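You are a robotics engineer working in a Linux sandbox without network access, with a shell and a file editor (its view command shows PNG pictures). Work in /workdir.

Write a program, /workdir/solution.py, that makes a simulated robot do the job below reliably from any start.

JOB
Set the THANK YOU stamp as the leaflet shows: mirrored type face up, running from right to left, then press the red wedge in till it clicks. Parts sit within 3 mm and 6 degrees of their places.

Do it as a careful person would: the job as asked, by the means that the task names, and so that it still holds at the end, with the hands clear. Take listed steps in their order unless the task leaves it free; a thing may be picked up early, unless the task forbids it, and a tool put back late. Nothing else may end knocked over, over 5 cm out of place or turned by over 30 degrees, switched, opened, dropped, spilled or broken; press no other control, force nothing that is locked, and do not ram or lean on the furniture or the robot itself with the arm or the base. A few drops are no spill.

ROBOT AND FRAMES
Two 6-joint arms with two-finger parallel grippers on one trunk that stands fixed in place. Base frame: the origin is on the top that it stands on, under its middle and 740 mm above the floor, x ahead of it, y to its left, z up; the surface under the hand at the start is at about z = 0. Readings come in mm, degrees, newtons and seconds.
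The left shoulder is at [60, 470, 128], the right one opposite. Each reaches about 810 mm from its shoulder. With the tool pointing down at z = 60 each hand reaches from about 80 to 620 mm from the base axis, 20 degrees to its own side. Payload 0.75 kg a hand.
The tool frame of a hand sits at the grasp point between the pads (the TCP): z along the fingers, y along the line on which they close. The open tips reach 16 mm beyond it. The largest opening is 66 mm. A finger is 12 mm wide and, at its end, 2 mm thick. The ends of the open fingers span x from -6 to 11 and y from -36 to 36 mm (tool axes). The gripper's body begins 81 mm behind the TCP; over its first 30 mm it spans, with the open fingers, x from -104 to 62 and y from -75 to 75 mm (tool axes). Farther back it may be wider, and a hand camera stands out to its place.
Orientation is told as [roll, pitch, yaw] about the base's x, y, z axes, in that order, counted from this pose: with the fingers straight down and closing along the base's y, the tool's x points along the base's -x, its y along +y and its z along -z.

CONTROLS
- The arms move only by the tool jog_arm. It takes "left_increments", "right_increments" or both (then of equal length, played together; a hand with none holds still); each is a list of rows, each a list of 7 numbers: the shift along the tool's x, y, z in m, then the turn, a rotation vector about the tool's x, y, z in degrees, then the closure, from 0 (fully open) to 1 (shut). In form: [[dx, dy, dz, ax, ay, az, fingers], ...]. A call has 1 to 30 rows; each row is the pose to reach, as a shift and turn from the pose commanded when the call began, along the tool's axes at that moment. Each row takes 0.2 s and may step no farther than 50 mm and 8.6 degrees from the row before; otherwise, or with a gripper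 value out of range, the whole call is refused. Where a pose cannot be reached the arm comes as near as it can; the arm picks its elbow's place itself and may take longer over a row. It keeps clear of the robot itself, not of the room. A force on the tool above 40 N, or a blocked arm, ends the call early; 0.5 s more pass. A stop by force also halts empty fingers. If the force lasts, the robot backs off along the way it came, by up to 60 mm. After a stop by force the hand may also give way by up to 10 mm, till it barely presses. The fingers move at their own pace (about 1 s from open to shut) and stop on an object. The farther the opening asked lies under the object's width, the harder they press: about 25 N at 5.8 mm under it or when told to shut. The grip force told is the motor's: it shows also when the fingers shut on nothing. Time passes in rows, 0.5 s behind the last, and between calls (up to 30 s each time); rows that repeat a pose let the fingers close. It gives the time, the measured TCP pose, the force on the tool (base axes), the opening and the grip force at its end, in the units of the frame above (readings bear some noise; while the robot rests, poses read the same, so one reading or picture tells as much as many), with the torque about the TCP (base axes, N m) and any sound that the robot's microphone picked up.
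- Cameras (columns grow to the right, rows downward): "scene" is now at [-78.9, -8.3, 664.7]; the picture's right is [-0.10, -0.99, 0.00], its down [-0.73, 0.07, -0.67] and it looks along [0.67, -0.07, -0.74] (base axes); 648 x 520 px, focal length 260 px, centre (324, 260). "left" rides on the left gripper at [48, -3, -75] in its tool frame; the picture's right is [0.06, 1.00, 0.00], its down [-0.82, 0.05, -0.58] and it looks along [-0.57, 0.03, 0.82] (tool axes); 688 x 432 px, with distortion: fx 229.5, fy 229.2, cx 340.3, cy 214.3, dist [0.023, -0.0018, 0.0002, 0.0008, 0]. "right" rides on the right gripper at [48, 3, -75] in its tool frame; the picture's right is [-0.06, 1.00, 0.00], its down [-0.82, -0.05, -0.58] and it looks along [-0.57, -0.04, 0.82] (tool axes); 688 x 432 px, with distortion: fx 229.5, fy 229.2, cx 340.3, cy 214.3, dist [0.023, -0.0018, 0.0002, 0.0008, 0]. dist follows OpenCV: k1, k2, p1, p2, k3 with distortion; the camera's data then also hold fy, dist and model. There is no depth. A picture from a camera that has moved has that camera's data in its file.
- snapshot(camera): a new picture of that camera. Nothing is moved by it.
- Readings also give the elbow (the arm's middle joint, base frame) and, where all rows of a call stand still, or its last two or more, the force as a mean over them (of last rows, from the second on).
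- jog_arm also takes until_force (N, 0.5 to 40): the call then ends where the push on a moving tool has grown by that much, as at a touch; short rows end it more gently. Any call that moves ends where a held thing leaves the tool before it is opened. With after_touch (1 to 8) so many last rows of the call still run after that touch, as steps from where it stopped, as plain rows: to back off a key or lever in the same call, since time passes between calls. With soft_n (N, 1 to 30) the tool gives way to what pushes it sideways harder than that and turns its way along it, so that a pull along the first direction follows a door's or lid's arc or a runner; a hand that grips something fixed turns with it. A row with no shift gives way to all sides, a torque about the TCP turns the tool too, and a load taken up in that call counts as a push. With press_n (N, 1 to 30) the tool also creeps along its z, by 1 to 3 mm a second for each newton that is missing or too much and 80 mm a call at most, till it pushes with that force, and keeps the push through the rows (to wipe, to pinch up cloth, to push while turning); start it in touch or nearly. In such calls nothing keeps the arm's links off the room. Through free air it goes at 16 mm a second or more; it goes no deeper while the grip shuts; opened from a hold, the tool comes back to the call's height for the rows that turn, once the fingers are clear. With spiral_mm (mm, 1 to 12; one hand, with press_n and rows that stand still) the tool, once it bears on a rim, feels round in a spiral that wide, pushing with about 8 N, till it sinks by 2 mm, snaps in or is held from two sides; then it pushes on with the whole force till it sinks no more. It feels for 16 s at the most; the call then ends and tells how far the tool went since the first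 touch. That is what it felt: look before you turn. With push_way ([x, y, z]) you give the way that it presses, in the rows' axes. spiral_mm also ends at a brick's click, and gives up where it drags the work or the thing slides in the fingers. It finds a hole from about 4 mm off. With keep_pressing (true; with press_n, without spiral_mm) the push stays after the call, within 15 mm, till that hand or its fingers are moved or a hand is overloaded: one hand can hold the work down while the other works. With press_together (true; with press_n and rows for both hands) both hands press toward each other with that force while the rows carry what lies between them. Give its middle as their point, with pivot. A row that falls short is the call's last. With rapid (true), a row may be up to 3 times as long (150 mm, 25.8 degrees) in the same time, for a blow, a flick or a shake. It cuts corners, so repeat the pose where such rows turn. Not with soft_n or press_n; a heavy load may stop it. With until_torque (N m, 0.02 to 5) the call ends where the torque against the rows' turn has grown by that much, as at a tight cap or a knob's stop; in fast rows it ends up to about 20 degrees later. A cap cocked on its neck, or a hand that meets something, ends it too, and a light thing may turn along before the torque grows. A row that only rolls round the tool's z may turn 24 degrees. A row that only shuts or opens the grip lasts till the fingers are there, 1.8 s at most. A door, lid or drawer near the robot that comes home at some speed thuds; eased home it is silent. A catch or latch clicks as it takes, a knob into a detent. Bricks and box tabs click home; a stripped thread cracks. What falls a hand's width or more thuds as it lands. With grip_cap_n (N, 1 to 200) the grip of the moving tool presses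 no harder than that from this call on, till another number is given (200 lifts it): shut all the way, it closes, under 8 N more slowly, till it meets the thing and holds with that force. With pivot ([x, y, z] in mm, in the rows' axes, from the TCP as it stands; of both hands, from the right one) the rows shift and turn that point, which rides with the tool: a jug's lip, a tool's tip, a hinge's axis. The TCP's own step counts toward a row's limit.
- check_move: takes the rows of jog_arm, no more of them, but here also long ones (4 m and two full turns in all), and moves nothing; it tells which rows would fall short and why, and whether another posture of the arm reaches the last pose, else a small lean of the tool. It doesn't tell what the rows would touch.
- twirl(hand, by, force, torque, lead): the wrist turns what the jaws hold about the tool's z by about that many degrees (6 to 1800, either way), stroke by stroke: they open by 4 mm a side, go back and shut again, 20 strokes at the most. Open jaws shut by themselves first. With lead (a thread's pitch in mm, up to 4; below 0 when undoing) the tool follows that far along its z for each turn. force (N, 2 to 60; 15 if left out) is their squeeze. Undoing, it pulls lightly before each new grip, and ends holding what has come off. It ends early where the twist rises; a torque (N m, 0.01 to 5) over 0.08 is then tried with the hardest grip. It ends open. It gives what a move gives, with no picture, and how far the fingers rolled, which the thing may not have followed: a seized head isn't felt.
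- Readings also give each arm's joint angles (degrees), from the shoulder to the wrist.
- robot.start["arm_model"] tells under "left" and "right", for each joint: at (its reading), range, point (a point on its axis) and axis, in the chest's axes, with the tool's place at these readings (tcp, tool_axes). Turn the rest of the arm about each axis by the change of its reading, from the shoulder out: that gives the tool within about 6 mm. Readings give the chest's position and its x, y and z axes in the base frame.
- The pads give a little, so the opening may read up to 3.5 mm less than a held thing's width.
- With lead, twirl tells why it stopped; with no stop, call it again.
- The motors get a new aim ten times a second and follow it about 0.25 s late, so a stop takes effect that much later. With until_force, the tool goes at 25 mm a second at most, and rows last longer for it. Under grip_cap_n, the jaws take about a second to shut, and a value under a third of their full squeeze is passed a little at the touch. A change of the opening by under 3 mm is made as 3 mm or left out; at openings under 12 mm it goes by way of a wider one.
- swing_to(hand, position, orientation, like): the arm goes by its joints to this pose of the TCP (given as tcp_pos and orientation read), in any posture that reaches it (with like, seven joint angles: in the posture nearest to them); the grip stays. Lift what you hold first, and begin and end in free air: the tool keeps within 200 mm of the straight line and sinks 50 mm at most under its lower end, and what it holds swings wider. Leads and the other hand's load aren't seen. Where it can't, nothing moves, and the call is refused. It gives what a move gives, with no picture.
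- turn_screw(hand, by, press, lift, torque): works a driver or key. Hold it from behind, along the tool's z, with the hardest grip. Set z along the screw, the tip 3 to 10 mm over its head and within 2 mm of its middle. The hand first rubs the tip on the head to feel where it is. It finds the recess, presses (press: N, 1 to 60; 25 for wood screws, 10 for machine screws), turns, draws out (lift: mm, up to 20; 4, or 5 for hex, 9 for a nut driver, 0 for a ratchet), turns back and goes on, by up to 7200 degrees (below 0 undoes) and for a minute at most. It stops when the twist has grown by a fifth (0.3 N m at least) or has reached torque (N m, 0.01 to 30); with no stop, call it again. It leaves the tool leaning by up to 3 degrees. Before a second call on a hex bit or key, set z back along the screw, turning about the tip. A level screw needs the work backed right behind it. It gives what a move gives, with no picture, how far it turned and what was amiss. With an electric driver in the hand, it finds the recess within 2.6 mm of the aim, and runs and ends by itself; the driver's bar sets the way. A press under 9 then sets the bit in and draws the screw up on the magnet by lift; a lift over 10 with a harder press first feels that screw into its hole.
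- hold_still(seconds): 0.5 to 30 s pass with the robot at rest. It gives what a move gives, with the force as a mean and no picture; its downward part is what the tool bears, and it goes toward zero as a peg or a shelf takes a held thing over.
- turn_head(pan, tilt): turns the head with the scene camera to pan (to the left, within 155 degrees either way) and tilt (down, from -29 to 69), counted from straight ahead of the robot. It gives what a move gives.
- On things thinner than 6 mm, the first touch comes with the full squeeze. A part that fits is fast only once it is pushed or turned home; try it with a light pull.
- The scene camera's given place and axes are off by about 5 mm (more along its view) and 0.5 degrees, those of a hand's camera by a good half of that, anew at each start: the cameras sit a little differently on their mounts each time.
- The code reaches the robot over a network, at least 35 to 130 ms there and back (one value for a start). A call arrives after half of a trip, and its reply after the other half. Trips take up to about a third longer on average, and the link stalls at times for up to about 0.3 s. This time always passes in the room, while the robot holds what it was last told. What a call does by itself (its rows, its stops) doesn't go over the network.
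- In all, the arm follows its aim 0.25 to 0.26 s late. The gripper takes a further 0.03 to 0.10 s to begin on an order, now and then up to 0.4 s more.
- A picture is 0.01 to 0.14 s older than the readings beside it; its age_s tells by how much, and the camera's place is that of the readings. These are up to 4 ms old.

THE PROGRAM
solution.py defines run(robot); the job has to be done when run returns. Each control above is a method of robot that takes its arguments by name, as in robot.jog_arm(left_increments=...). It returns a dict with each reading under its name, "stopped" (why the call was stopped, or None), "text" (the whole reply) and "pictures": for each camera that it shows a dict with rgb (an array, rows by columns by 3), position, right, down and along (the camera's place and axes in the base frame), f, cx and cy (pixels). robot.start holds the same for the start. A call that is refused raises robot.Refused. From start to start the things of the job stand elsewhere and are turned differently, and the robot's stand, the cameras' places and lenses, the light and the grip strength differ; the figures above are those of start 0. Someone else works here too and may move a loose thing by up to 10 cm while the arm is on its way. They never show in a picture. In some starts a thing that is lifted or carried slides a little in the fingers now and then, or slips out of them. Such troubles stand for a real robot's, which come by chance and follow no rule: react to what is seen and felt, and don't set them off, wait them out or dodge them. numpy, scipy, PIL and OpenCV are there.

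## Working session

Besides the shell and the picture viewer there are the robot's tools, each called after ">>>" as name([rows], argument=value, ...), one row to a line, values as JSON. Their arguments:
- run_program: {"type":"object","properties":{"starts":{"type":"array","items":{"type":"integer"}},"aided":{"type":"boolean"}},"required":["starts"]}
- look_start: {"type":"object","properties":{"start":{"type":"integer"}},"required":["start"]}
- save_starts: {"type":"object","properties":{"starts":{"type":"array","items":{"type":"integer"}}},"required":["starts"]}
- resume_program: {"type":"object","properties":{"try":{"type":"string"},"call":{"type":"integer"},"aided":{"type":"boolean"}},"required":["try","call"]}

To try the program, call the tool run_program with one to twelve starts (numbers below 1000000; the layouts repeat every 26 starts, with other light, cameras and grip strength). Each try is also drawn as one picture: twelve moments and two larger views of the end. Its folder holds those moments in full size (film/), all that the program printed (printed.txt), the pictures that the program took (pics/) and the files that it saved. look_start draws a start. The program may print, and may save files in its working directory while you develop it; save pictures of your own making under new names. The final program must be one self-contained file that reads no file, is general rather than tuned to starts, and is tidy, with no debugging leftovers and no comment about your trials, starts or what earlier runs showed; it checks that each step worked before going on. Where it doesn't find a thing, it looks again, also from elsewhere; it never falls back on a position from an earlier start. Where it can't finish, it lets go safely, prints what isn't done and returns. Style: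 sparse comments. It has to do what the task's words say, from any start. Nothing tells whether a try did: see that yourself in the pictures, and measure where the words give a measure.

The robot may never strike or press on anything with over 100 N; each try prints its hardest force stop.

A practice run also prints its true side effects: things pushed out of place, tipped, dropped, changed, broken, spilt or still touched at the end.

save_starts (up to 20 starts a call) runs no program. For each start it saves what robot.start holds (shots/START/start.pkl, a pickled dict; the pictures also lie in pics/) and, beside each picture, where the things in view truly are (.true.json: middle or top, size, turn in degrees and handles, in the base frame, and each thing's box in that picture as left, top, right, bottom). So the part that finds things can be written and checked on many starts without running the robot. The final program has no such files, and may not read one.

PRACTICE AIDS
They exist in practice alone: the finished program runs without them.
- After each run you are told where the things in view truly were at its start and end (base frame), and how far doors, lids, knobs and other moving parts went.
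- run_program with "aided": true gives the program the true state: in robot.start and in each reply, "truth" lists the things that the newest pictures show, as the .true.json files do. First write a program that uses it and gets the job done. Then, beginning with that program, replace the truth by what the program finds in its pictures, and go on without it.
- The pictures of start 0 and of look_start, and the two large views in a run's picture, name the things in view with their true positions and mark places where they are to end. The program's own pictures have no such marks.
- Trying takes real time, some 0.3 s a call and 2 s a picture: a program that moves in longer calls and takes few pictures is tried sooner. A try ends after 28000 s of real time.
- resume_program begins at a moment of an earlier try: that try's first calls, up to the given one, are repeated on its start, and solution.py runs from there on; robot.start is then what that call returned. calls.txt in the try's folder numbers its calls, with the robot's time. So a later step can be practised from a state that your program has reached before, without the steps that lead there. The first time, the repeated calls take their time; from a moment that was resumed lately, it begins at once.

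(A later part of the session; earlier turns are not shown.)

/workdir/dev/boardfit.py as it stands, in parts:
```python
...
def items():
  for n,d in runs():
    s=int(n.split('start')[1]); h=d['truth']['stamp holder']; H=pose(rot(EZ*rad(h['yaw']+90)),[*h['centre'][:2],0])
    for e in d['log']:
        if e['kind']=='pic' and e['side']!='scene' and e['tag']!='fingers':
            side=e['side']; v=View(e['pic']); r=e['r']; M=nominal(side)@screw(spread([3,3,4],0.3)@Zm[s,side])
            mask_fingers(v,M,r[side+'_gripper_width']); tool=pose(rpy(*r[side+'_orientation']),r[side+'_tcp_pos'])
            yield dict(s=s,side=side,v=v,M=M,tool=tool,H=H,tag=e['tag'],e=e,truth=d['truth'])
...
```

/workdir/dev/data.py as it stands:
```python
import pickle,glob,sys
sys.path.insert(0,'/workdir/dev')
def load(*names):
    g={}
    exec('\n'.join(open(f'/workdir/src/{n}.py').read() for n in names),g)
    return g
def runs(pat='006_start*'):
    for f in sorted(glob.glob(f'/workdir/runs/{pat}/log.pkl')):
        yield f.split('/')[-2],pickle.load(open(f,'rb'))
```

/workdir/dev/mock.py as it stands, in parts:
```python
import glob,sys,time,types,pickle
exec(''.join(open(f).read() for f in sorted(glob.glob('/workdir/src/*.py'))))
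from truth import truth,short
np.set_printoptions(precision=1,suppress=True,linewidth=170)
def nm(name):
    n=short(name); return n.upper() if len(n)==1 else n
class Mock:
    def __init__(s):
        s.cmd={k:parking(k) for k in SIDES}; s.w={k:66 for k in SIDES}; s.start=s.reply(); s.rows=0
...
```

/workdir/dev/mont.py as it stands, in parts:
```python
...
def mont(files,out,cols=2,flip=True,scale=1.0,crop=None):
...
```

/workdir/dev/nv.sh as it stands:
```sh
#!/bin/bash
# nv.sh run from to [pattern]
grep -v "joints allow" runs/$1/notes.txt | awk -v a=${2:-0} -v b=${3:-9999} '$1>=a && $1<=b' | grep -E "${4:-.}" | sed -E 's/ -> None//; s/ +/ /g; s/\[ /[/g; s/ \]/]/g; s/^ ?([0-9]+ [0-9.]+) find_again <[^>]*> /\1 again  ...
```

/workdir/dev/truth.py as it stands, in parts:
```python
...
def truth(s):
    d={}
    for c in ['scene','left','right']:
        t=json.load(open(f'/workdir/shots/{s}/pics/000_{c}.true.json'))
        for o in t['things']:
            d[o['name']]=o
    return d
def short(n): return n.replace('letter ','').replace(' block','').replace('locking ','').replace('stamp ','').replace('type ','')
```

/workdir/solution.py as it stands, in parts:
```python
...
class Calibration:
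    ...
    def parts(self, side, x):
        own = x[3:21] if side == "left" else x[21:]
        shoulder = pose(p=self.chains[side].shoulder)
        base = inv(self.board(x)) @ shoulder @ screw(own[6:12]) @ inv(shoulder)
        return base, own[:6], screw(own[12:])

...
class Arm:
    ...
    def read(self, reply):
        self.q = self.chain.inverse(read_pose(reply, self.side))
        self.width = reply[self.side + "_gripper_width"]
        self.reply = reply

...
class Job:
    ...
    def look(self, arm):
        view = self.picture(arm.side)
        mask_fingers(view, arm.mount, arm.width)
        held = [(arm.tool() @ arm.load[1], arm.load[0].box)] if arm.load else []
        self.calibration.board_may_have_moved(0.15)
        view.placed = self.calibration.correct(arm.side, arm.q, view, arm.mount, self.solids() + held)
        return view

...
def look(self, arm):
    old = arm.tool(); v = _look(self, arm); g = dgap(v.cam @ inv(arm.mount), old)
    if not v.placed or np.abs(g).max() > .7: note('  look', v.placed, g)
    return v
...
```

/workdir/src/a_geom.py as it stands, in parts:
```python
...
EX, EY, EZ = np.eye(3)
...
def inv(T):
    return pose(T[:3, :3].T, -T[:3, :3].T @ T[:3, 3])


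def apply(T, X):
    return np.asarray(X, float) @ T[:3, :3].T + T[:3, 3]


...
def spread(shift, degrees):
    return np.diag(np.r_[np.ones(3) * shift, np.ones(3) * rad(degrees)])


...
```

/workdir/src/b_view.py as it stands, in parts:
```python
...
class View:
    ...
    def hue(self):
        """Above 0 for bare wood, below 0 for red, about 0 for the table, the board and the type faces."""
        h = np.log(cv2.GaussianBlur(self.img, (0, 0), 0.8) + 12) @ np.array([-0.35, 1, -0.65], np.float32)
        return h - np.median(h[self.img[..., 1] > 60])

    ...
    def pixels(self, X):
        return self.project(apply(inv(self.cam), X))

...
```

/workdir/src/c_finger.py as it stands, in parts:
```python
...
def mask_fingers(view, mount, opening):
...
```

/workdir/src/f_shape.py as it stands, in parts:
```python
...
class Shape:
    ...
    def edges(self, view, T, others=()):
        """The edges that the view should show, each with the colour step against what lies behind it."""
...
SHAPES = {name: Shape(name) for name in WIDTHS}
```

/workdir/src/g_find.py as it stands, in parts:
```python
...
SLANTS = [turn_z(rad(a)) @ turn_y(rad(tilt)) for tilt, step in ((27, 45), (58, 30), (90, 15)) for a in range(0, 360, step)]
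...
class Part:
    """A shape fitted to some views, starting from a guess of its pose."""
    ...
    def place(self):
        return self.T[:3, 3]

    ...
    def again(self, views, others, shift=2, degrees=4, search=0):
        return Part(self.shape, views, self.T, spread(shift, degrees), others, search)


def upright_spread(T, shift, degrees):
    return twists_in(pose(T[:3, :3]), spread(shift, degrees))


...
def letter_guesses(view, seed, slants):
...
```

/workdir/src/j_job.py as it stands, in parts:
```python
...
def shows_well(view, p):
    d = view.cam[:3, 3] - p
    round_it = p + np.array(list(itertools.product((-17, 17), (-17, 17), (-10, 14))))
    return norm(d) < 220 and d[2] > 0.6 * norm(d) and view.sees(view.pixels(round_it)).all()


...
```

```bash
cd /workdir; dev/nv.sh 010_start4 0 999 'again|MISHAP|see_load|survey|plan|examine|TEXT' | cut -c1-170
```

```text
 4 3.8 > survey T
 11 16.7 examine [-56.7 -268.4 20.5] -> <U [-55.7 -266.2 20.5] yaw-134 tilt0 flat m0.93 q0.65 n1 | err [0.3 -0.2 -0.] yaw-134 tilt0> 
 13 22.5 examine [-71.6 -283.3 20.5] -> <L [-53.8 -273.8 24.] yaw-140 tilt22 m0.95 q0.41 n2 | err [-108.8 -60.8 3.5] yaw-87 tilt0> 
 17 30.5 examine [-5.9 -319. 12.5] -> <wedge [-3.3 -325.9 7.] yaw2 tilt90 flat m0.00 q0.68 n2 | err [-0.3 -0.9 -0.] yaw-110 tilt90> (1.1s)
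 17 30.5 examine [10.3 -253.5 20.5] -> <K [13.1 -252.3 20.5] yaw-28 tilt0 flat m0.91 q0.76 n1 | err [0.1 -0.3 -0.] yaw-27 tilt0> 
 19 34.7 examine [50.1 -211.3 20.5] -> <L [55. -213.3 20.5] yaw-88 tilt0 flat m0.95 q0.85 n1 | err [0. -0.3 -0.] yaw-87 tilt0> 
 21 36.9 examine [-14.5 -161.7 20.5] -> <H [-11.8 -162.2 20.5] yaw111 tilt0 flat m0.95 q0.80 n1 | err [0.2 -0.2 0.] yaw111 tilt0> 
 21 36.9 examine [-56.7 -169.1 20.5] -> <A [-52. -169.4 20.5] yaw-16 tilt0 flat m0.81 q0.67 n1 | err [0. -0.4 -0.] yaw-17 tilt0> 
 28 51.5 examine [30.2 170.9 20.5] -> <T [30. 172.2 20.5] yaw-178 tilt0 flat m0.96 q0.82 n1 | err [0. 0.2 0.] yaw-178 tilt0> 
 30 53.8 examine [-24.4 213.1 20.5] -> <E [-24.9 213.2 20.5] yaw-96 tilt0 flat m0.95 q0.71 n1 | err [0.1 0.2 -0.] yaw-95 tilt0> 
 35 63.0 examine [-74.1 277.7 20.5] 
 35 63.0 examine [-28.6 327.1 12.5] -> <N [-27.8 332.2 12.5] yaw125 tilt0 flat m0.89 q0.49 n1 | err [0.2 0.2 0.] yaw126 tilt0> 
 37 66.9 examine [82. 337.1 12.5] -> <O [86.8 343.7 12.5] yaw59 tilt0 flat m0.93 q0.58 n1 | err [-0.2 0.7 -0.] yaw-120 tilt0> 
 41 75.3 examine [139.9 161.1 12.5] -> <heart [133.4 157.6 12.5] yaw-62 tilt0 flat m0.97 q0.43 n2 | err [0.4 0.6 -0.] yaw-61 tilt0> 
 41 75.3 plan [30. 172.2 20.5] az-178 lean0 -> <left ('T', 'left', 0, 0) cost1.5 open36 FINAL [0. -84.5 32.5] az-90 lean0> 
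43 81.2 again view[78. 175. 162.] -> <T [30. 172.2 20.5] yaw-178 tilt0 flat m0.96 q0.81 n2 | err [0. 0.2 0.] yaw-178 tilt0> 
 49 91.2 see_load True [0.5 0. -2.3 0. 0.8 0.] err [0.1 -0. 1.2]
 51 92.6 see_load True [0.3 -0.1 -0.7 0.3 -0.4 -0.] err [-0.5 0.5 1.3]
57 99.4 again view[-2. -39. 167.] -> <T [0.3 -84.8 32.5] yaw-90 tilt0 flat m0.94 q0.75 n2 | err [-0.7 -0.8 -0.] yaw-90 tilt0> 
57 99.4 again view[-2. -39. 167.] -> <T [0.3 -84.8 32.5] yaw-90 tilt0 flat m0.94 q0.75 n1 | err [-0.7 -0.8 -0.] yaw-90 tilt0> 
 57 99.4 > survey H
 63 114.1 examine [-71.6 -283.3 20.5] (0.8s)
 63 114.1 plan [-11.8 -162.2 20.5] az111 lean0 -> <right ('H', 'right', 1, 32) cost1.4 open36 FINAL [0. -67. 32.5] az90 lean0> 
65 119.7 again view[-2. -203. 159.] -> <H [-11.9 -162.3 20.6] yaw111 tilt0 flat m0.95 q0.76 n2 | err [0.1 -1.3 0.1] yaw111 tilt0> 
 71 127.8 see_load True [0.4 -0.1 -1.6 0.1 -0.2 -0.2] err [-0.9 -1.6 1.5]
 73 129.2 see_load True [-0. -0.1 0.1 0.2 -0. 0.] err [-0. -1.1 0.8]
82 140.9 again view[-3. -107. 167.] -> <H [-0.3 -66.9 32.5] yaw90 tilt0 flat m0.94 q0.75 n2 | err [-0.3 0.1 -0.] yaw90 tilt0> 
82 140.9 again view[-3. -107. 167.] -> <T [-0.4 -84.2 31.3] yaw-90 tilt3 m0.94 q0.74 n1 | err [-0.4 0.8 -1.2] yaw-90 tilt0> 
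 82 140.9 > survey A
 88 155.5 examine [-49.2 -139.3 20.5] (0.7s)
 88 155.5 plan [-52. -169.4 20.5] az-16 lean0 -> <right ('A', 'right', 0, 32) cost1.2 open36 FINAL [0. -48. 32.5] az-90 lean0> 
90 159.8 again view[-15. -184. 159.] -> <A [-51.8 -169.2 20.4] yaw-17 tilt0 flat m0.94 q0.65 n2 | err [0.2 -0.2 -0.1] yaw-17 tilt0> 
 96 169.7 see_load True [0.2 -0.1 -0.6 0.2 -0.3 0.5] err [0.1 0.3 0.4]
 98 171.2 see_load True [-0. -0.1 0.1 0.2 0.1 0.2] err [0.5 0.3 0.2]
107 182.9 again view[-3. -90. 167.] -> <A [0. -47.2 29.9] yaw-90 tilt4 m0.94 q0.78 n2 | err [0. -0.2 -2.6] yaw-90 tilt0> 
107 182.9 again view[-3. -90. 167.] -> <H [-0.1 -66.6 32.5] yaw90 tilt0 flat m0.93 q0.65 n1 | err [-0.1 -0.6 -0.] yaw90 tilt0> 
107 182.9 again view[-3. -90. 167.] -> <T [-0.5 -85.1 31.5] yaw-90 tilt6 m0.91 q0.81 n1 | err [-1.5 -1.1 -1.] yaw-90 tilt0> 
107 182.9 again view[-3. -90. 167.] -> <A [-0.2 -47.6 32.5] yaw-90 tilt0 flat m0.95 q0.70 n1 | err [-0.2 -0.6 -0.] yaw-90 tilt0> 
107 182.9 > survey T
113 197.4 examine [104.7 245.4 20.5] -> <Y [122.7 255.6 16.4] yaw-49 tilt21 m0.95 q0.56 n2 | err [-0.3 -0.4 -0.1] yaw-49 tilt22> 
113 197.4 plan [-0.5 -85.1 31.5] az-90 lean6 -> <right ('T', 'right', 0, 1) cost3.9 open36 FINAL [0. -84.5 32.5] az-90 lean0> 
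116 208.2 again view[13. -58. 175.] -> <T [0.2 -84.5 32.5] yaw-90 tilt0 flat m0.97 q0.71 n2 | err [-0.8 -0.5 0.] yaw-90 tilt0> 
122 215.9 see_load True [0.5 -0.1 -0.8 -0.3 -0.1 0.2] err [0.1 -1.6 1.5]
127 222.2 see_load True [-0.2 -0. -1.4 0.4 -0.6 -0.1] err [-0.5 -1. 0.5]
132 230.1 MISHAP go stopped in row 4 (right hand): the force on the tool passed its limit at 40 N (the readings are from after the stop); the commanded pose is now the me
134 231.3 see_load False [0. 0. 0. 0. 0. 0.] err [0.4 2.8 -12.7]
136 234.3 see_load False [0. 0. 0. 0. 0. 0.] err [1. 3.3 -11.9]
141 240.4 again view[70. -17. 168.] 
141 240.4 > survey T
143 245.8 TEXT swing_to None ['stops so far: 1, the hardest at 40 N']
160 291.0 examine [60. -57.4 20.5] (4.1s)
164 301.3 examine [60. -57.4 20.5] (0.9s)
```

```bash
cd /workdir; dev/nv.sh 010_start4 116 132 | cut -c1-170; echo; dev/nv.sh 010_start20 60 140 'again|MISHAP|see_load|survey|plan|examine|TEXT|go|lower' | cut -c1-170
```

```text
116 208.2 again view[13. -58. 175.] -> <T [0.2 -84.5 32.5] yaw-90 tilt0 flat m0.97 q0.71 n2 | err [-0.8 -0.5 0.] yaw-90 tilt0> 
118 210.8 lower [0.2 -94.3 65.7] az90 lean12 1.2 miss [0.5 -0.4 -0.3]  F[0.8, 1.2, 3.3] 
119 212.3 go [0.2 -90.7 49.] az90 lean12 8 miss [-0. -0.3 0.]  F[1.7, 0.9, 3.8] 
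120 213.4 grip 0 22.8 
120 213.4 took True 
120 213.4 > set_in_row right [0. -84.5 32.5] az-90 lean0
121 215.9 travel [0. -86.1 81.] az90 lean12 miss [-1.1 -0.4 -0.4]  F[0.7, 1.0, 3.3] 
122 215.9 see_load True [0.5 -0.1 -0.8 -0.3 -0.1 0.2] err [0.1 -1.6 1.5]
126 222.2 lower [0.2 -86.4 64.1] az90 lean12 1.5 miss [0.6 3.9 7.2]  F[-1.0, -2.3, 28.4] 
127 222.2 see_load True [-0.2 -0. -1.4 0.4 -0.6 -0.1] err [-0.5 -1. 0.5]
131 228.7 lower [0.1 -86.1 59.7] az90 lean13 0.8 miss [0.8 1.6 1.7]  F[-0.4, -0.4, 30.2] 
132 230.1 MISHAP go stopped in row 4 (right hand): the force on the tool passed its limit at 40 N (the readings are from after the stop); the commanded pose is now the me
132 230.1 > recover

 61 105.2 lower [-4.3 -274.9 55.5] az168 lean0 1.2 miss [0.7 -0.4 0.3]  F[0.0, -0.2, 3.2] 
 62 106.7 go [-4.3 -274.9 38.5] az168 lean0 8 miss [0.1 0.1 -0.1]  F[-0.2, 0.7, 3.3] 
 65 113.0 see_load True [-0.4 0. -1.5 -0.1 -0.4 0.1] err [-0.3 -1.5 1.1]
 66 114.4 lower [-0. -55.7 64.9] az-90 lean0 1.5 miss [0.4 0.4 -0.3]  F[0.5, -0.3, 3.5] 
 67 114.4 see_load True [-0. -0. 0. 0.2 0. 0.1] err [-0. -1.2 1.2]
 68 115.7 lower [-0. -55.8 61.9] az-90 lean0 0.8 miss [-0.4 0.3 -0.2]  F[-0.4, 0.5, 2.4] 
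 69 117.1 go [-0. -55.8 48.9] az-90 lean0 6 miss [0.3 -0.4 1.1]  F[0.3, 0.0, 6.2] 
 70 118.5 go [-0. -62.3 48.9] az-90 lean0 4 miss [-0.3 1. 0.9]  F[5.0, 10.9, 0.4] 
 72 120.9 go [0. -62.2 90.3] az-90 lean0 miss [-0.6 0.3 -0.7]  F[0.1, 1.8, -4.5] 
73 120.9 again view[-1. -104. 161.] -> <H [-0.4 -66.5 32.5] yaw90 tilt0 flat m0.93 q0.70 n2 | err [-0.2 0. -0.] yaw-90 tilt0> 
73 120.9 again view[-1. -104. 161.] -> <T [-0.7 -83.8 30.7] yaw-90 tilt3 m0.87 q0.74 n1 | err [-0.4 1.1 -1.8] yaw-90 tilt0> 
73 120.9 again view[-1. -104. 161.] -> <H [-0.4 -66.5 32.5] yaw90 tilt0 flat m0.93 q0.70 n1 | err [-0.2 0. -0.] yaw-90 tilt0> 
 73 120.9 > survey T
 75 125.0 plan [-0.7 -83.8 30.7] az-90 lean3 -> <right ('T', 'right', 0, 32) cost8.5 open36 aside [-54. -90. 20.5] az-90 lean0> 
77 130.9 again view[4. -123. 164.] -> <T [-1.1 -83.2 30.5] yaw-90 tilt7 m0.94 q0.66 n2 | err [-0.7 1.8 -2.] yaw-90 tilt0> 
 79 133.6 lower [1.9 -79.4 65.8] az-90 lean7 1.2 miss [0.3 -0.5 -0.2]  F[-0.2, 0.2, 3.8] 
 80 135.0 go [0.4 -78.1 48.9] az-90 lean7 8 miss [-0. 0.5 0.9]  F[-0.1, 0.2, 2.6] 
 83 138.6 see_load True [1.9 -0. -2.8 0.1 5.9 0.3] err [0.2 -3.4 0.5]
 84 139.9 lower [-54. -82.7 44.4] az-90 lean6 3 miss [-0.7 -0.4 -0.9]  F[2.8, 8.9, -1.8] 
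 85 141.3 go [-54. -82.7 36.2] az-90 lean6 5 miss [-0. 0.4 3.6]  F[-1.2, -0.5, 6.3] 
 87 143.8 go [-53.6 -82.6 79.1] az-90 lean6 miss [-0. 0.4 -0.]  F[0.2, 1.2, -5.1] 
88 143.8 again view[-54. -133. 145.] -> <T [-54.4 -89.5 20.5] yaw-90 tilt0 flat m0.94 q0.81 n2 | err [-0.3 -2.4 0.] yaw-90 tilt0> 
 88 143.8 plan [-54.4 -89.5 20.5] az-90 lean0 -> <right ('T', 'right', 0, 34) cost3.6 open36 FINAL [0. -84.5 32.5] az-90 lean0> 
90 146.8 again view[-56. -178. 128.] -> <T [-54.4 -89.5 20.5] yaw-90 tilt0 flat m0.94 q0.81 n3 | err [-0.3 -2.4 -0.] yaw-90 tilt0> 
 94 152.5 lower [-54.4 -98. 53.7] az-90 lean24 1.2 miss [-0.1 0. -0.4]  F[0.7, -0.4, 2.7] 
 95 153.9 go [-54.4 -91.1 38.2] az-90 lean24 8 miss [0.2 2.1 1.2]  F[-1.8, -5.5, 1.0] 
 98 157.8 see_load True [0.1 -0.2 0.1 0.4 1. -0.1] err [-0.3 -2.8 0.2]
 99 159.1 lower [-0. -79.3 67.6] az-90 lean25 1.5 miss [0.6 -0.7 -0.6]  F[-0.2, 0.9, 3.7] 
100 159.1 see_load True [0.1 0.1 -0.1 -0.2 0. 0.1] err [-0.4 -2.7 0.5]
102 162.0 lower [-0.1 -79.2 64.5] az-90 lean25 0.8 miss [-0.7 0.1 0.3]  F[0.3, 0.1, 3.2] 
103 163.4 go [-0.1 -79.2 51.5] az-90 lean25 6 miss [-0.3 3.3 6.5]  F[-1.2, -2.3, 11.3] 
103 163.4 MISHAP set_in_row the part doesn't go in
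104 164.6 go [-0.3 -76.1 82.4] az-90 lean26 miss [0.8 0.8 0.2]  F[1.7, 1.3, -5.6] 
105 164.6 see_load False [0. 0. 0. 0. 0. 0.] err [-1. -0. -1.]
107 166.9 see_load False [0. 0. 0. 0. 0. 0.] err [-0.5 -0.2 0.1]
108 168.2 lower [65.9 -44.7 46.5] az-90 lean25 3 miss [0.8 0.2 -0.7]  F[1.6, 0.0, 2.7] 
109 169.6 go [65.9 -44.7 38.3] az-90 lean25 5 miss [0.6 0.8 1.]  F[0.8, 0.5, 6.5] 
111 172.3 go [66. -44. 80.1] az-90 lean25 miss [1.3 1. 1.4]  F[1.1, 0.8, -5.3] 
112 172.3 again view[67. -112. 128.] -> <T [67. -45.5 20.5] yaw-90 tilt0 flat m0.90 q0.78 n2 | err [0.1 -0.4 0.] yaw-90 tilt0> 
112 172.3 > survey T
114 175.8 plan [67. -45.5 20.5] az-90 lean0 -> <right ('T', 'right', 0, 34) cost3.4 open36 FINAL [0. -84.5 32.5] az-90 lean0> 
116 181.0 again view[65. -134. 128.] -> <T [67. -45.5 20.5] yaw-90 tilt0 flat m0.90 q0.79 n3 | err [0.2 -0.4 0.] yaw-90 tilt0> 
119 185.2 lower [67. -53.9 53.8] az-90 lean24 1.2 miss [0. -0.3 -0.7]  F[-0.2, 0.5, 3.7] 
120 186.6 go [67. -47.1 38.3] az-90 lean24 8 miss [0.4 1.1 1.]  F[-3.0, -4.9, 1.2] 
123 190.4 see_load True [0.9 -0. -0.1 -0. 1.1 0.2] err [0.1 -0.7 0.3]
124 191.7 lower [-0.1 -79.5 67.5] az-90 lean25 1.5 miss [-0.6 0.2 -0.4]  F[-0.1, 1.0, 3.2] 
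125 191.7 see_load True [0.1 -0.1 -0.1 0.3 -0. 0.] err [-0.9 -0.7 0.2]
127 194.7 lower [-0.1 -79.4 64.5] az-90 lean25 0.8 miss [0.4 -0.1 0.]  F[0.1, 0.9, 3.4] 
128 196.1 go [-0.1 -79.4 51.5] az-90 lean25 6 miss [-0.1 0.2 0.1]  F[1.4, 0.8, 2.3] 
129 197.5 go [-0.1 -85.9 51.5] az-90 lean25 4 miss [-0.4 0.9 0.]  F[2.4, 5.4, -4.9] 
131 199.9 go [-0.5 -85.2 93.6] az-90 lean25 miss [0.8 1.3 0.7]  F[1.0, 1.7, -4.4] 
132 199.9 again view[-0. -153. 140.] -> <T [-0.2 -84.4 32.5] yaw-91 tilt0 flat m0.89 q0.63 n2 | err [0.3 -0.4 -0.] yaw-90 tilt0> 
132 199.9 again view[-0. -153. 140.] 
132 199.9 again view[-0. -153. 140.] -> <T [-0.2 -84.4 32.5] yaw-91 tilt0 flat m0.89 q0.63 n1 | err [0.3 -0.4 -0.] yaw-90 tilt0> 
132 199.9 > survey H
136 208.6 examine [62.2 -28.2 20.5] -> <H [67. -25. 20.5] yaw90 tilt0 flat m0.92 q0.77 n1 | err [0.4 -0.3 -0.] yaw-90 tilt0> 
136 208.6 plan [67. -25. 20.5] az90 lean0 -> <left ('H', 'left', 1, 32) cost1.0 open36 FINAL [0. -67. 32.5] az90 lean0> 
139 215.5 again view[70. -66. 155.] -> <H [67.1 -24.9 20.5] yaw90 tilt0 flat m0.93 q0.72 n2 | err [0.5 -0.3 0.] yaw-90 tilt0> 
```

```bash
cd /workdir; dev/nv.sh 010_start14 0 140 'again|MISHAP|see_load|survey|plan|examine|TEXT' | cut -c1-190
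```

```text
 4 4.0 > survey T
 11 16.1 examine [-25. 211. 20.5] -> <E [-25. 213.2 20.5] yaw-95 tilt0 flat m0.95 q0.81 n1 | err [-0. 0.2 -0.] yaw-95 tilt0> 
 11 16.1 examine [-32.4 176.2 20.5] -> <Y [-35. 173.2 20.5] yaw-15 tilt0 flat m0.95 q0.79 n1 | err [0. 0.2 -0.] yaw-15 tilt0> 
 23 42.7 examine [-108.5 171. 12.5] -> <T [-106.6 172.8 7.5] yaw-4 tilt90 flat m0.84 q0.41 n5 | err [0.4 -0.2 -0.] yaw17 tilt90> (1.8s)
 34 72.2 examine [-77.1 278. 20.5] (2.0s)
 36 75.4 examine [135.3 281.6 12.5] -> <N [141.1 285.5 12.5] yaw141 tilt0 flat m0.94 q0.55 n1 | err [0.1 0.5 0.] yaw141 tilt0> 
 49 111.1 examine [140.3 218.7 12.5] (5.8s)
 49 111.1 examine [150.4 173.5 12.5] -> <heart [145.1 168.5 12.5] yaw18 tilt0 flat m0.97 q0.63 n1 | err [0.1 0.5 -0.] yaw19 tilt0> 
 58 135.7 examine [-27.5 -178.8 20.5] -> <wedge [-23.4 -179.2 15.] yaw73 tilt90 flat m0.00 q0.48 n2 | err [0.6 -0.2 0.] yaw22 tilt90> (1.4s)
 58 135.7 examine [-27.5 -253.2 20.5] -> <K [-23.8 -254.1 20.5] yaw31 tilt0 flat m0.94 q0.83 n1 | err [0.2 -0.1 0.] yaw31 tilt0> 
 60 139.8 examine [-35.6 -324.2 12.5] -> <A [-33. -328.4 12.5] yaw-60 tilt0 flat m0.94 q0.62 n1 | err [-0. -0.4 -0.] yaw-60 tilt0> 
 60 139.8 examine [44.8 -321.7 12.5] -> <H [48. -329.2 12.5] yaw92 tilt0 flat m0.95 q0.69 n1 | err [0. -0.2 0.] yaw92 tilt0> 
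 60 139.8 examine [90. -306.6 12.5] -> <U [100.9 -315.6 12.5] yaw64 tilt0 flat m0.95 q0.60 n1 | err [-0.1 -0.6 -0.] yaw65 tilt0> 
 62 142.2 examine [49.5 -208.6 20.5] -> <L [55.1 -213.4 20.5] yaw-87 tilt0 flat m0.92 q0.74 n1 | err [0.1 -0.4 0.] yaw-87 tilt0> 
 62 142.2 MISHAP travel no free way
 64 144.4 > survey T
 81 185.7 examine [140.3 218.7 12.5] (2.8s)
 85 195.4 examine [-79.6 278. 20.5] (0.7s)
 90 207.0 examine [47. -188.7 20.5] 
 90 207.0 MISHAP travel no free way
 92 209.4 > survey T
110 252.5 examine [137.8 216.2 12.5] (3.0s)
110 252.5 examine [291.1 -334.3 12.5] 
110 252.5 plan [-106.6 172.8 7.5] az-4 lean90 -> <left ('T', 'left', 0, 27) cost13.6 open36 aside [66. -90. 20.5] az-90 lean0> 
112 259.3 again view[-142. 212. 143.] 
112 259.3 MISHAP take the part is no longer there
114 261.6 > survey T
129 297.6 examine [-108.5 171. 12.5] -> <T [-106.7 172.9 7.5] yaw-62 tilt90 flat m0.82 q0.41 n5 | err [0.3 -0.1 0.] yaw17 tilt90> (2.1s)
```

```bash
cd /workdir; cat dev/truth.py dev/tp.py dev/off.py dev/mont.py; ls shots | head -40 | tr '\n' ' '; ls shots/14 shots/14/pics; ls runs/010_start14 runs/010_start14/pics | head -30
```

```text
import json
def truth(s):
    d={}
    for c in ['scene','left','right']:
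        t=json.load(open(f'/workdir/shots/{s}/pics/000_{c}.true.json'))
        for o in t['things']:
            d[o['name']]=o
    return d
def short(n): return n.replace('letter ','').replace(' block','').replace('locking ','').replace('stamp ','').replace('type ','')
from off import *
def nm(name):
    n=short(name); return n.upper() if len(n)==1 else n
def true_poses(name,t,H):
    """candidate poses for a truth entry"""
    c=np.array(t['centre'],float); c[2]=np.mean(t['foot_top_z']); out=[]
    if t['tilt']==0: return [inv(H)@pose(turn_z(rad(t['yaw'])),c)]
    for a in range(0,360,15 if t['tilt']!=90 else 90):
        for k in ((0,1,2,3) if t['tilt']==90 else (0,)):
            ax=turn_z(rad(a+t['yaw']))@EX
            out.append(inv(H)@pose(rot(ax*rad(t['tilt']))@turn_z(rad(t['yaw']+90*k)),c))
    return out
def crop(v,T,E,size=260,half=26):
    c=v.pixels(T[:3,3]); r=half*v.focal[0]/apply(inv(v.cam),T[:3,3])[2]; k=size/(2*r)
    A=np.array([[k,0,size/2-k*c[0]],[0,k,size/2-k*c[1]]]); im=cv2.warpAffine((255*(v.img[:,:,::-1]/255)**.75).astype(np.uint8),A,(size,size),flags=cv2.INTER_CUBIC)
    if E is not None:
      for u in v.pixels(apply(T,E[:,:3])): cv2.circle(im,tuple(np.rint(A@[*u,1]).astype(int)),1,(0,255,0),-1)
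    return im
def good_views(r,T,dist=200):
    vs=[v for v in r['views'] if 30<apply(inv(v.cam),T[:3,3])[2] and norm(v.cam[:3,3]-T[:3,3])<dist and v.sees(v.pixels(apply(T,SHAPES['H'].corners))).mean()>.8]
    return sorted(vs,key=lambda v:norm(v.cam[:3,3]-T[:3,3]))
if __name__=='__main__':
  D=saved(); ims=[]; fits=[]
  for n,r in D.items():
    for name,t in r['truth'].items():
        if nm(name) not in SHAPES: continue
        S=SHAPES[nm(name)]; best=None
        for T in true_poses(name,t,r['H']):
            vs=good_views(r,T,230)[:5]
            if not vs: continue
            f=Fit(vs,S.edges,T,spread(.7,1.5 if t['tilt'] in(0,90) else 5))
            if best is None or f.quality>best.quality: best=f; T0=T; bv=vs
        if best is None: continue
        print(n[9:],nm(name),t['tilt'],len(bv),'%.2f'%best.quality,deg(gap(best.T,T0))); fits.append((n,nm(name),best.T,t['tilt']))
        if t['tilt'] or nm(name) in 'KU':
            for v in bv[:2]: ims.append(crop(v,best.T,S.edges(v,best.T)))
  pickle.dump(fits,open('fits006.pkl','wb'))
  mont(ims,'a.png',cols=7)
  print(sorted(t['tilt'] for s in range(26) for k,t in truth(s).items() if 'block' in k and t['tilt']), [t['tilt'] for s in range(26) for k,t in truth(s).items() if 'wedge' in k])
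from data import *
globals().update(load('a_geom','b_view','c_finger','d_board','e_kin','f_shape','g_find'))
from truth import truth,short
from mont import mont
from lib1 import rpy
import time
np.set_printoptions(precision=1,suppress=True,linewidth=170)
deg=lambda g:g*[1,1,1,57.3,57.3,57.3]
def readq(r,side): return Chain(side).inverse(pose(rpy(*r[side+'_orientation']),r[side+'_tcp_pos']))
def told(side):
    s=1 if side=='left' else -1
    al=np.array([-0.5738,0.0345*s,0.8183]); al/=norm(al); r=np.array([0.0598*s,0.998,0]); r-=al*(al@r); r/=norm(r)
    return pose(np.array([r,np.cross(al,r),al]).T,[47.6,-2.9*s,-75.2])
def replay(d,verbose=False):
    sv=View([e for e in d['log'] if e['kind']=='pic' and e['side']=='scene'][0]['pic']); T=find_board(sv); sv.cam=inv(T)@sv.cam; cal=Calibration(T)
    h=d['truth']['stamp holder']; H=pose(rot(EZ*rad(h['yaw']+90)),[*h['centre'][:2],0]); views=[]
    if verbose:
        L=d['truth']['leaflet']; t=time.time(); F=find_leaflet(sv); print('leaflet',deg(gap(F,inv(H)@pose(turn_z(rad(L['yaw']+90)),[*L['centre'][:2],0])@pose(p=(-96.5,0,0)))),time.time()-t)
    for side in SIDES:
        P=[e for e in d['log'] if e['kind']=='pic' and e['side']==side]
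        M=find_mount([(View(d['start']['pictures'][side]),66),(View(P[0]['pic']),66)],told(side))
        if verbose: print('mount',deg(gap(M,told(side))))
        P=[e for e in P if e['tag']!='fingers']; P=[P[-2]]+P[2::-1]+P[3:]
        for e in P:
            v=View(e['pic']); q=readq(e['r'],side); mask_fingers(v,M,e['r'][side+'_gripper_width']); t=time.time(); pred=cal.tool(side,q)
            ok=cal.correct(side,q,v,M,[]); v.tag=e['tag']; v.side=side; v.q=q; v.M=M; v.ok=ok; views.append(v)
            if verbose: print('  %-20s'%e['tag'],ok,deg(gap(v.cam@inv(M),pred)),'%.2f'%(time.time()-t))
    for v in views:
        pred=cal.tool(v.side,v.q)@v.M
        if verbose: print(np.abs(deg(gap(v.cam,pred))).max().round(1),end=' ')
        v.cam=pred; P,x=cal.P,cal.x; cal.correct(v.side,v.q,v,v.M,[]); cal.P,cal.x=P,x
    if verbose: print('board',deg(gap(cal.board(),H)))
    return dict(scene=sv,views=views,H=H,truth=d['truth'],cal=cal)
if __name__=='__main__':
    out={}
    for n,d in runs('006_start*'):
        r=replay(d,True); out[n]=dict(H=r['H'],truth=r['truth'],scene=vars(r['scene']),views=[{**vars(v),'img':v.img.astype(np.uint8)} for v in r['views']])
    pickle.dump(out,open('views006.pkl','wb'))
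def mk(dct):
    v=View.__new__(View); v.__dict__.update(dct); v.img=v.img.astype(np.float32); return v
def saved(f='views006.pkl'):
    D=pickle.load(open(f,'rb'))
    for r in D.values(): r['scene']=mk(r['scene']); r['views']=[mk(v) for v in r['views']]
    return D
import cv2,numpy as np,sys
def mont(files,out,cols=2,flip=True,scale=1.0,crop=None):
    ims=[]
    for f in files:
        im=cv2.imread(f) if isinstance(f,str) else f
        if flip: im=im[::-1,::-1].copy()
        if crop: im=im[crop[1]:crop[3],crop[0]:crop[2]]
        if scale!=1: im=cv2.resize(im,None,fx=scale,fy=scale,interpolation=cv2.INTER_CUBIC if scale>1 else cv2.INTER_AREA)
        im=np.ascontiguousarray(im)
        if isinstance(f,str): cv2.putText(im,f.split('/')[-1],(5,15),0,.5,(0,255,255),1)
        ims.append(im)
    h=max(i.shape[0] for i in ims); w=max(i.shape[1] for i in ims)
    ims=[cv2.copyMakeBorder(i,0,h-i.shape[0],0,w-i.shape[1],0) for i in ims]
    while len(ims)%cols: ims.append(np.zeros_like(ims[0]))
    cv2.imwrite(out,np.vstack([np.hstack(ims[i:i+cols]) for i in range(0,len(ims),cols)]))
0 1 10 11 12 13 14 15 16 17 18 19 2 20 21 22 23 24 25 3 4 5 6 7 8 9 shots/14:
pics
start.pkl

shots/14/pics:
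000_left.json
000_left.png
000_left.true.json
000_right.json
000_right.png
000_right.true.json
000_scene.json
000_scene.png
000_scene.true.json
runs/010_start14:
calls.txt
film
film.png
log.pkl
notes.txt
pics
printed.txt
solution.py

runs/010_start14/pics:
000_left.json
000_left.png
000_right.json
000_right.png
000_scene.json
000_scene.png
002_left.json
002_left.png
004_right.json
004_right.png
005_scene.json
005_scene.png
007_left.json
007_left.png
010_left.json
010_left.png
013_left.json
013_left.png
015_left.json
```

```bash
cd /workdir/dev; python - <<'E'
from truth import *
import numpy as np
for s in range(26):
    t=truth(s); h=t['stamp holder']; a=np.radians(h['yaw']+90); R=np.array([[np.cos(a),np.sin(a)],[-np.sin(a),np.cos(a)]])
    o=[]
    for k,v in t.items():
        if ('block' in k and v['tilt']) or ('wedge' in k and v['tilt']!=90):
            p=R@(np.array(v['centre'][:2])-h['centre'][:2])
            o.append('%s(%d,%d) t%d z%s'%(short(k),p[0],p[1],v['tilt'],v['foot_top_z']))
    n=sum('block' in k for k in t)
    print(s,'hold',h['centre'][:2],h['yaw']+90,'n',n,'wedge' in str(list(t)),*o)
print(t['stamp holder'])
E
```

```text
0 hold [302.0, -43.0] 0.0 n 11 True h(49,-316) t24 z[0.0, 32.0] k(-46,-331) t90 z[0.0, 17.0]
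1 hold [152.0, -43.0] 0.0 n 11 True t(89,315) t23 z[0.0, 32.0]
2 hold [252.0, 57.0] 0.0 n 11 True o(-96,231) t21 z[0.0, 31.0]
3 hold [152.0, 7.0] 0.0 n 11 True a(-104,-284) t90 z[0.0, 18.0] k(-104,-241) t90 z[0.0, 17.0] heart(-95,197) t24 z[0.0, 31.0]
4 hold [202.0, 57.0] 0.0 n 11 True y(122,255) t22 z[0.0, 33.0]
5 hold [202.0, -43.0] 0.0 n 11 True heart(-95,229) t32 z[0.0, 32.0]
6 hold [152.0, -43.0] 0.0 n 11 True heart(63,317) t23 z[0.0, 32.0]
7 hold [252.0, -43.0] 0.0 n 11 True
8 hold [152.0, 7.0] 0.0 n 11 True
9 hold [152.0, 7.0] 0.0 n 11 True k(-105,-167) t90 z[0.0, 17.0]
10 hold [202.0, 7.0] 0.0 n 11 True a(97,-322) t90 z[0.0, 18.0]
11 hold [252.0, 57.0] 0.0 n 11 True heart(-39,329) t90 z[0.0, 22.0]
12 hold [302.0, -43.0] 0.0 n 11 True
13 hold [302.0, 7.0] 0.0 n 11 True
14 hold [302.0, 7.0] 0.0 n 11 True t(-107,173) t90 z[0.0, 15.0] o(142,218) t90 z[0.0, 24.0]
15 hold [252.0, -43.0] 0.0 n 11 True n(126,296) t21 z[0.0, 31.0]
16 hold [252.0, 57.0] 0.0 n 11 True u(77,-339) t90 z[0.0, 19.0]
17 hold [202.0, -43.0] 0.0 n 11 True a(-94,-238) t22 z[0.0, 33.0] n(109,314) t23 z[0.0, 32.0]
18 hold [152.0, -43.0] 0.0 n 11 True a(68,-336) t90 z[0.0, 18.0]
19 hold [202.0, 7.0] 0.0 n 11 True k(12,-315) t19 z[0.0, 32.0]
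20 hold [252.0, 60.0] -12.0 n 11 True o(-19,314) t18 z[0.0, 33.0]
21 hold [202.0, 54.0] 12.0 n 11 True
22 hold [152.0, -43.0] 0.0 n 10 True
23 hold [152.0, 7.0] 0.0 n 11 True
24 hold [302.0, 7.0] 0.0 n 11 True n(-108,248) t90 z[0.0, 19.0] k(78,-322) t90 z[0.0, 17.0]
25 hold [302.0, 7.0] 0.0 n 11 True u(-95,-208) t25 z[0.0, 32.0]
{'name': 'stamp holder', 'centre': [302.0, 7.0, 19.0], 'size': [202.0, 46.0, 22.0], 'yaw': -90.0, 'tilt': 0, 'foot_top_z': [8.0, 30.0], 'box': [414, 73, 578, 125]}
```

```bash
cd /workdir/dev; cat > replay.py <<'E'
"""replay.py RUN [solution]: feed a try's logged replies to its program; saves the calibrated views."""
import sys,pickle,cv2,numpy as np,types,os
class Robot:
    class Refused(Exception): pass
    def __init__(s,run):
        s.run=run; d=pickle.load(open(f'/workdir/runs/{run}/log.pkl','rb')); s.log=d['log']; s.start=d['start']; s.i=0
    def __getattr__(s,name):
        def call(**kw):
            if s.i>=len(s.log) or s.log[s.i][0]!=name: raise TimeoutError('replay ends at %d'%s.i)
            r=s.log[s.i][2]; s.i+=1
            if r=='refused': raise s.Refused('refused')
            r=dict(r); r['pictures']={c:{**p,'rgb':cv2.imread(f'/workdir/runs/{s.run}/pics/{s.i:03d}_{c}.png')[:,:,::-1].copy()} for c,p in r['pictures'].items()}
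            return r
        return call
def replay(run,sol=None):
    m=types.ModuleType('sol'); sys.modules['sol']=m; G=m.__dict__
    exec(open(sol or f'/workdir/runs/{run}/solution.py').read(),G); G['OFFLINE']=True
    out=[]; look=G['Job'].look
    def spy(self,arm):
        v=look(self,arm); n=len(G['LOG'])
        out.append(dict(call=n,side=arm.side,cam=v.cam,mount=arm.mount,width=arm.width,placed=v.placed,focal=v.focal,centre=v.centre,dist=v.dist,
             truth={k:G['true_at'](k) for k in G['TRUTH']},load=arm.load and (arm.load[0].name,arm.load[1]),parts={k:p.T for k,p in self.parts.items()}))
        return v
    G['Job'].look=spy
    G['run'](Robot(run))
    return G,out
if __name__=='__main__':
    for run in sys.argv[1:]:
        G,out=replay(run); pickle.dump(out,open(f'/workdir/runs/{run}/views.pkl','wb')); print(run,len(out))
E
export OMP_NUM_THREADS=1; (python replay.py 010_start1 010_start14 &  python replay.py 010_start4 010_start20; wait) 2>&1 | grep -v '^ \|^$' | cut -c1-200
```

```text
[ WARN:0@1.784] global loadsave.cpp:275 findDecoder imread_('/workdir/runs/010_start4/pics/007_right.png'): can't open/read file: check file path/integrity
[ WARN:0@1.892] global loadsave.cpp:275 findDecoder imread_('/workdir/runs/010_start1/pics/009_right.png'): can't open/read file: check file path/integrity
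[ WARN:0@3.155] global loadsave.cpp:275 findDecoder imread_('/workdir/runs/010_start20/pics/007_right.png'): can't open/read file: check file path/integrity
)} for c,p in r['pictures'].items()}
TypeError: 'NoneType' object is not subscriptable
calls 6 sim 10 real 1 cpu 2 mishaps []
010_start4 0
)} for c,p in r['pictures'].items()}
TypeError: 'NoneType' object is not subscriptable
calls 6 sim 9 real 1 cpu 3 mishaps []
010_start20 0
[ WARN:0@3.298] global loadsave.cpp:275 findDecoder imread_('/workdir/runs/010_start14/pics/009_left.png'): can't open/read file: check file path/integrity
)} for c,p in r['pictures'].items()}
TypeError: 'NoneType' object is not subscriptable
calls 8 sim 13 real 1 cpu 2 mishaps []
010_start1 1
)} for c,p in r['pictures'].items()}
TypeError: 'NoneType' object is not subscriptable
calls 8 sim 13 real 1 cpu 3 mishaps []
010_start14 1
```

```bash
cd /workdir; ls runs/010_start14/pics/*.png | sed 's/.*\///' | tr '\n' ' '; echo; grep -n snapshot runs/010_start14/calls.txt | head -20 | cut -c1-100; cat runs/010_start14/printed.txt | tail -5 | cut -c1-300
```

```text
000_left.png 000_right.png 000_scene.png 002_left.png 004_right.png 005_scene.png 007_left.png 010_left.png 013_left.png 015_left.png 019_left.png 022_left.png 026_left.png 029_left.png 031_left.png 034_left.png 036_left.png 039_left.png 043_left.png 046_left.png 050_left.png 053_left.png 057_left.png 060_left.png 064_left.png 068_right.png 071_right.png 073_right.png 076_right.png 078_right.png 080_right.png 085_scene.png 087_left.png 090_left.png 094_left.png 096_left.png 099_left.png 101_left.png 104_left.png 106_left.png 108_left.png 112_right.png 114_right.png 120_scene.png 122_left.png 124_left.png 128_left.png 130_left.png 133_left.png 135_left.png 137_left.png 140_left.png 145_scene.png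 147_left.png 150_left.png 153_left.png 156_left.png 158_left.png 161_left.png 163_left.png 165_left.png 169_left.png 171_left.png 
2:2 2.5 s snapshot
4:4 4.0 s snapshot
5:5 4.2 s snapshot
7:7 9.2 s snapshot
9:9 13.1 s snapshot
11:11 16.2 s snapshot
13:13 18.6 s snapshot
16:16 25.3 s snapshot
18:18 30.4 s snapshot
21:21 38.4 s snapshot
23:23 42.8 s snapshot
25:25 46.2 s snapshot
27:27 51.9 s snapshot
29:29 56.3 s snapshot
31:31 62.1 s snapshot
34:34 72.2 s snapshot
36:36 75.5 s snapshot
39:39 83.3 s snapshot
41:41 88.4 s snapshot
44:44 96.2 s snapshot
CK[0] > LIMIT['time']: raise TimeoutError('dev limit')
                                                                                         ^^^^^^^^^^^^^^^^^^^^^^^^^^^^^^^
TimeoutError: dev limit

calls 141 sim 333 real 556 cpu 30 mishaps [' 62 travel no free way', ' 90 travel no free way', '112 take the part is no longer there', '141ack (most recent call last):\n  File "solutio']
```

```bash
cd /workdir/dev; python - <<'E'
s=open('replay.py').read()
s=s.replace("s.start=d['start']; s.i=0","s.start=d['start']; s.i=0; s.files=files(run)")
s=s.replace("cv2.imread(f'/workdir/runs/{s.run}/pics/{s.i:03d}_{c}.png')","cv2.imread(s.files[s.i])")
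s=s.replace("class Robot:","""import glob
def files(run):
    log=pickle.load(open(f'/workdir/runs/{run}/log.pkl','rb'))['log']
    F=sorted(glob.glob(f'/workdir/runs/{run}/pics/*.png'),key=lambda f:int(os.path.basename(f).split('_')[0]))[3:]
    calls=[i+1 for i,l in enumerate(log) if l[2]!='refused' and l[2]['pictures']]
    assert len(calls)==len(F),(len(calls),len(F))
    return dict(zip(calls,F))
class Robot:""")
s=s.replace("out.append(dict(call=n,","out.append(dict(call=n,file=self.robot._r.files[n],")
open('replay.py','w').write(s)
E
export OMP_NUM_THREADS=1; (python replay.py 010_start1 010_start14 &  python replay.py 010_start4 010_start20; wait) 2>&1 | grep -v '^ \|^$' | cut -c1-200
```

```text
rm); n=len(G['LOG'])
TimeoutError: dev limit
calls 173 sim 334 real 21 cpu 21 mishaps ['132 go stopped in row 4 (right hand): the force']
010_start4 53
<string>", line 1591, in g
TimeoutError: dev limit
calls 197 sim 301 real 18 cpu 39 mishaps ["103 set_in_row the part doesn't go in", '190 set_in_row the part sits badly in the finge', '194 travel the arm fell short', '197 travel the arm fell short']
010_start20 50
ring>", line 1591, in g
TimeoutError: dev limit
calls 203 sim 331 real 18 cpu 18 mishaps []
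010_start1 50
ing>", line 1591, in g
TimeoutError: dev limit
calls 141 sim 333 real 30 cpu 48 mishaps [' 62 travel no free way', ' 90 travel no free way', '112 take the part is no longer there']
010_start14 54
```

```bash
cd /workdir/dev; cat > ol.py <<'E'
"""Offline lib: current src + calibrated views of runs."""
import sys,types,glob,pickle,time,os
_m=types.ModuleType('sol'); sys.modules['sol']=_m
exec(compile(''.join(open(f).read() for f in sorted(glob.glob('/workdir/src/*.py'))),'SRC','exec'),_m.__dict__)
globals().update({k:v for k,v in _m.__dict__.items() if not k.startswith('__')})
from mont import mont
np.set_printoptions(precision=1,suppress=True,linewidth=170)
deg=lambda g:g*[1,1,1,57.3,57.3,57.3]
def views(run,calls=None):
    out={}
    for d in pickle.load(open(f'/workdir/runs/{run}/views.pkl','rb')):
        if calls and d['call'] not in calls: continue
        v=View.__new__(View); v.__dict__.update(d); v.img=cv2.imread(d['file'])[:,:,::-1].astype(np.float32); v.clear=np.ones(v.img.shape[:2],np.uint8)
        mask_fingers(v,v.mount,v.width); out[d['call']]=v
    return out
def crop(v,p,marks=(),size=260,half=26,text=''):
    c=v.pixels(np.array(p,float)); r=half*v.focal[0]/apply(inv(v.cam),p)[2]; k=size/(2*r)
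    up=v.pixels(np.array(p,float)+EZ)-c; s=-1 if up[1]>0.05 else 1
    A=np.array([[s*k,0,size/2-s*k*c[0]],[0,s*k,size/2-s*k*c[1]]]); im=cv2.warpAffine((255*(v.img[:,:,::-1]/255)**.75).astype(np.uint8),A,(size,size),flags=cv2.INTER_CUBIC)
    for P,col in zip(marks,((0,255,0),(255,0,255),(255,255,0))):
        for u in (v.pixels(P) if len(P) else ()): cv2.circle(im,tuple(np.rint(A@[*u,1]).astype(int)),1,col,-1)
    cv2.putText(im,text,(3,13),0,.45,(0,255,255),1)
    return im
def dots(v,shape,T,others=()): return apply(T,shape.edges(v,T,others)[:,:3])
def sheet(ims,cols=5): mont(ims,'/workdir/dev/a.png',cols=cols,flip=False)
def sp(x):
    if x is None: return 'None'
    return '<%s %s tilt%.0f %s m%.2f q%.2f n%.0f>'%(x.name,x.place.round(1),math.degrees(math.acos(min(1,x.T[2,2]))),'flat'*int(x.flat),x.match or 0,x.quality,x.mass)
E
python - <<'E'
from ol import *
V=views('010_start14'); ims=[]
for p in ((-106.8,173,8),(142,218,12)):
    vs=[v for v in V.values() if shows_well(v,np.array(p))]
    print([v.call for v in vs])
    ims+=[crop(v,p,text=str(v.call),size=220,half=30) for v in (vs[:6]+[V[112]] if p[0]<0 else vs[:7])]
sheet(ims,7)
E
```

```text
[13, 16, 18, 21, 23, 25, 112, 119, 122, 124, 127, 129]
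[36, 39, 41, 44, 46, 49, 68, 70, 73, 75, 77, 79, 81, 97, 99, 102, 104, 106, 108, 110, 131, 133, 135, 138, 140]
```

View /workdir/dev/a.png

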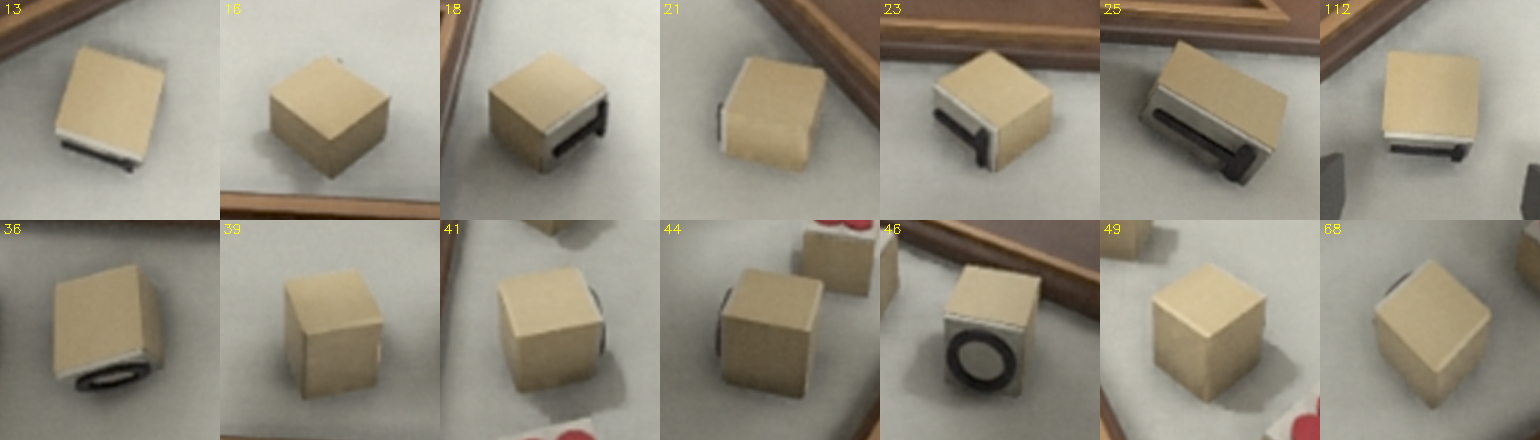

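```bash
cd /workdir/dev; cat > t6.py <<'E'
from ol import *
V=views('010_start14'); ims=[]
seed=np.array([140.3,218.7,12.5])
for c in (46,79,106):
  v=V[c]
  for shape,T in letter_guesses(v,seed,SLANTS)[:4]:
    p=Part(shape,[v],T,upright_spread(T,[2.5,2.5,4],8),[],10).again([v],[])
    print(c,T[:3,3],sp(p)); ims.append(crop(v,seed,[dots(v,shape,p.T)],text=str(c)))
v=V[46]; c=np.rint(v.pixels(seed)).astype(int); h=v.hue[c[1]-50:c[1]+50,c[0]-50:c[0]+50][::-1,::-1]
ims.append(cv2.resize(np.clip(128+500*h,0,255).astype(np.uint8),(260,260))[...,None].repeat(3,2))
V=views('010_start1',[167,198])
for c,n,z in ((198,'heart',(0.3,7.7,29.8)),(198,'H',(-.2,-68.7,30.9))):
    v=V[c]; T=v.parts[n]; others=[(t,SHAPES[k].box) for k,t in v.parts.items() if k!=n]
    p=Part(SHAPES[n],[v],T,spread(2.5,4),others,10).again([v],others)
    ims.append(crop(v,T[:3,3],[dots(v,SHAPES[n],p.T,others),dots(v,SHAPES[n],T,others)],text=n,half=20)); print(T[:3,3],sp(p))
sheet(ims,5)
E
python t6.py
```

```text
46 [124.2 214.   16.3] <heart [124.3 214.9  14.5] tilt91  m0.00 q0.30 n24>
46 [117.7 210.4  11.7] <L [117.8 210.4  12.4] tilt59  m0.74 q0.29 n24>
46 [123.6 208.9  14.2] <L [122.2 210.1  17.2] tilt58  m0.47 q0.22 n20>
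46 [129.4 215.7  14.8] <L [129.4 215.8  14.4] tilt27  m0.75 q0.17 n16>
79 [139.5 226.2  16.4] <L [141.  226.4  14.3] tilt23  m0.47 q0.30 n24>
79 [150.1 212.2  11.7] <L [150.2 212.   12.5] tilt60  m0.46 q0.26 n18>
79 [158.8 198.8   6.5] <L [159.1 199.5   5.6] tilt95  m0.44 q0.20 n14>
79 [141.  223.4  17.3] <L [141.1 224.6  15. ] tilt56  m0.00 q0.10 n8>
106 [131.2 216.   16.4] <L [130.4 216.1  16.4] tilt23  m0.56 q0.31 n24>
106 [162.9 221.9   6.5] <L [162.5 220.7   5.4] tilt91  m0.49 q0.21 n15>
106 [146.  224.7  11.7] <L [146.1 224.8  12.2] tilt59  m0.55 q0.17 n14>
106 [161.1 226.9   6.5] <L [160.5 226.9   5.1] tilt91  m0.57 q0.15 n12>
[ 0.3  9.3 32.5] <heart [ 0.3  8.  30.2] tilt2  m0.95 q0.61 n58>
[ -0.1 -68.5  30.9] <H [ -0.2 -68.6  30.9] tilt2  m0.93 q0.85 n51>
```

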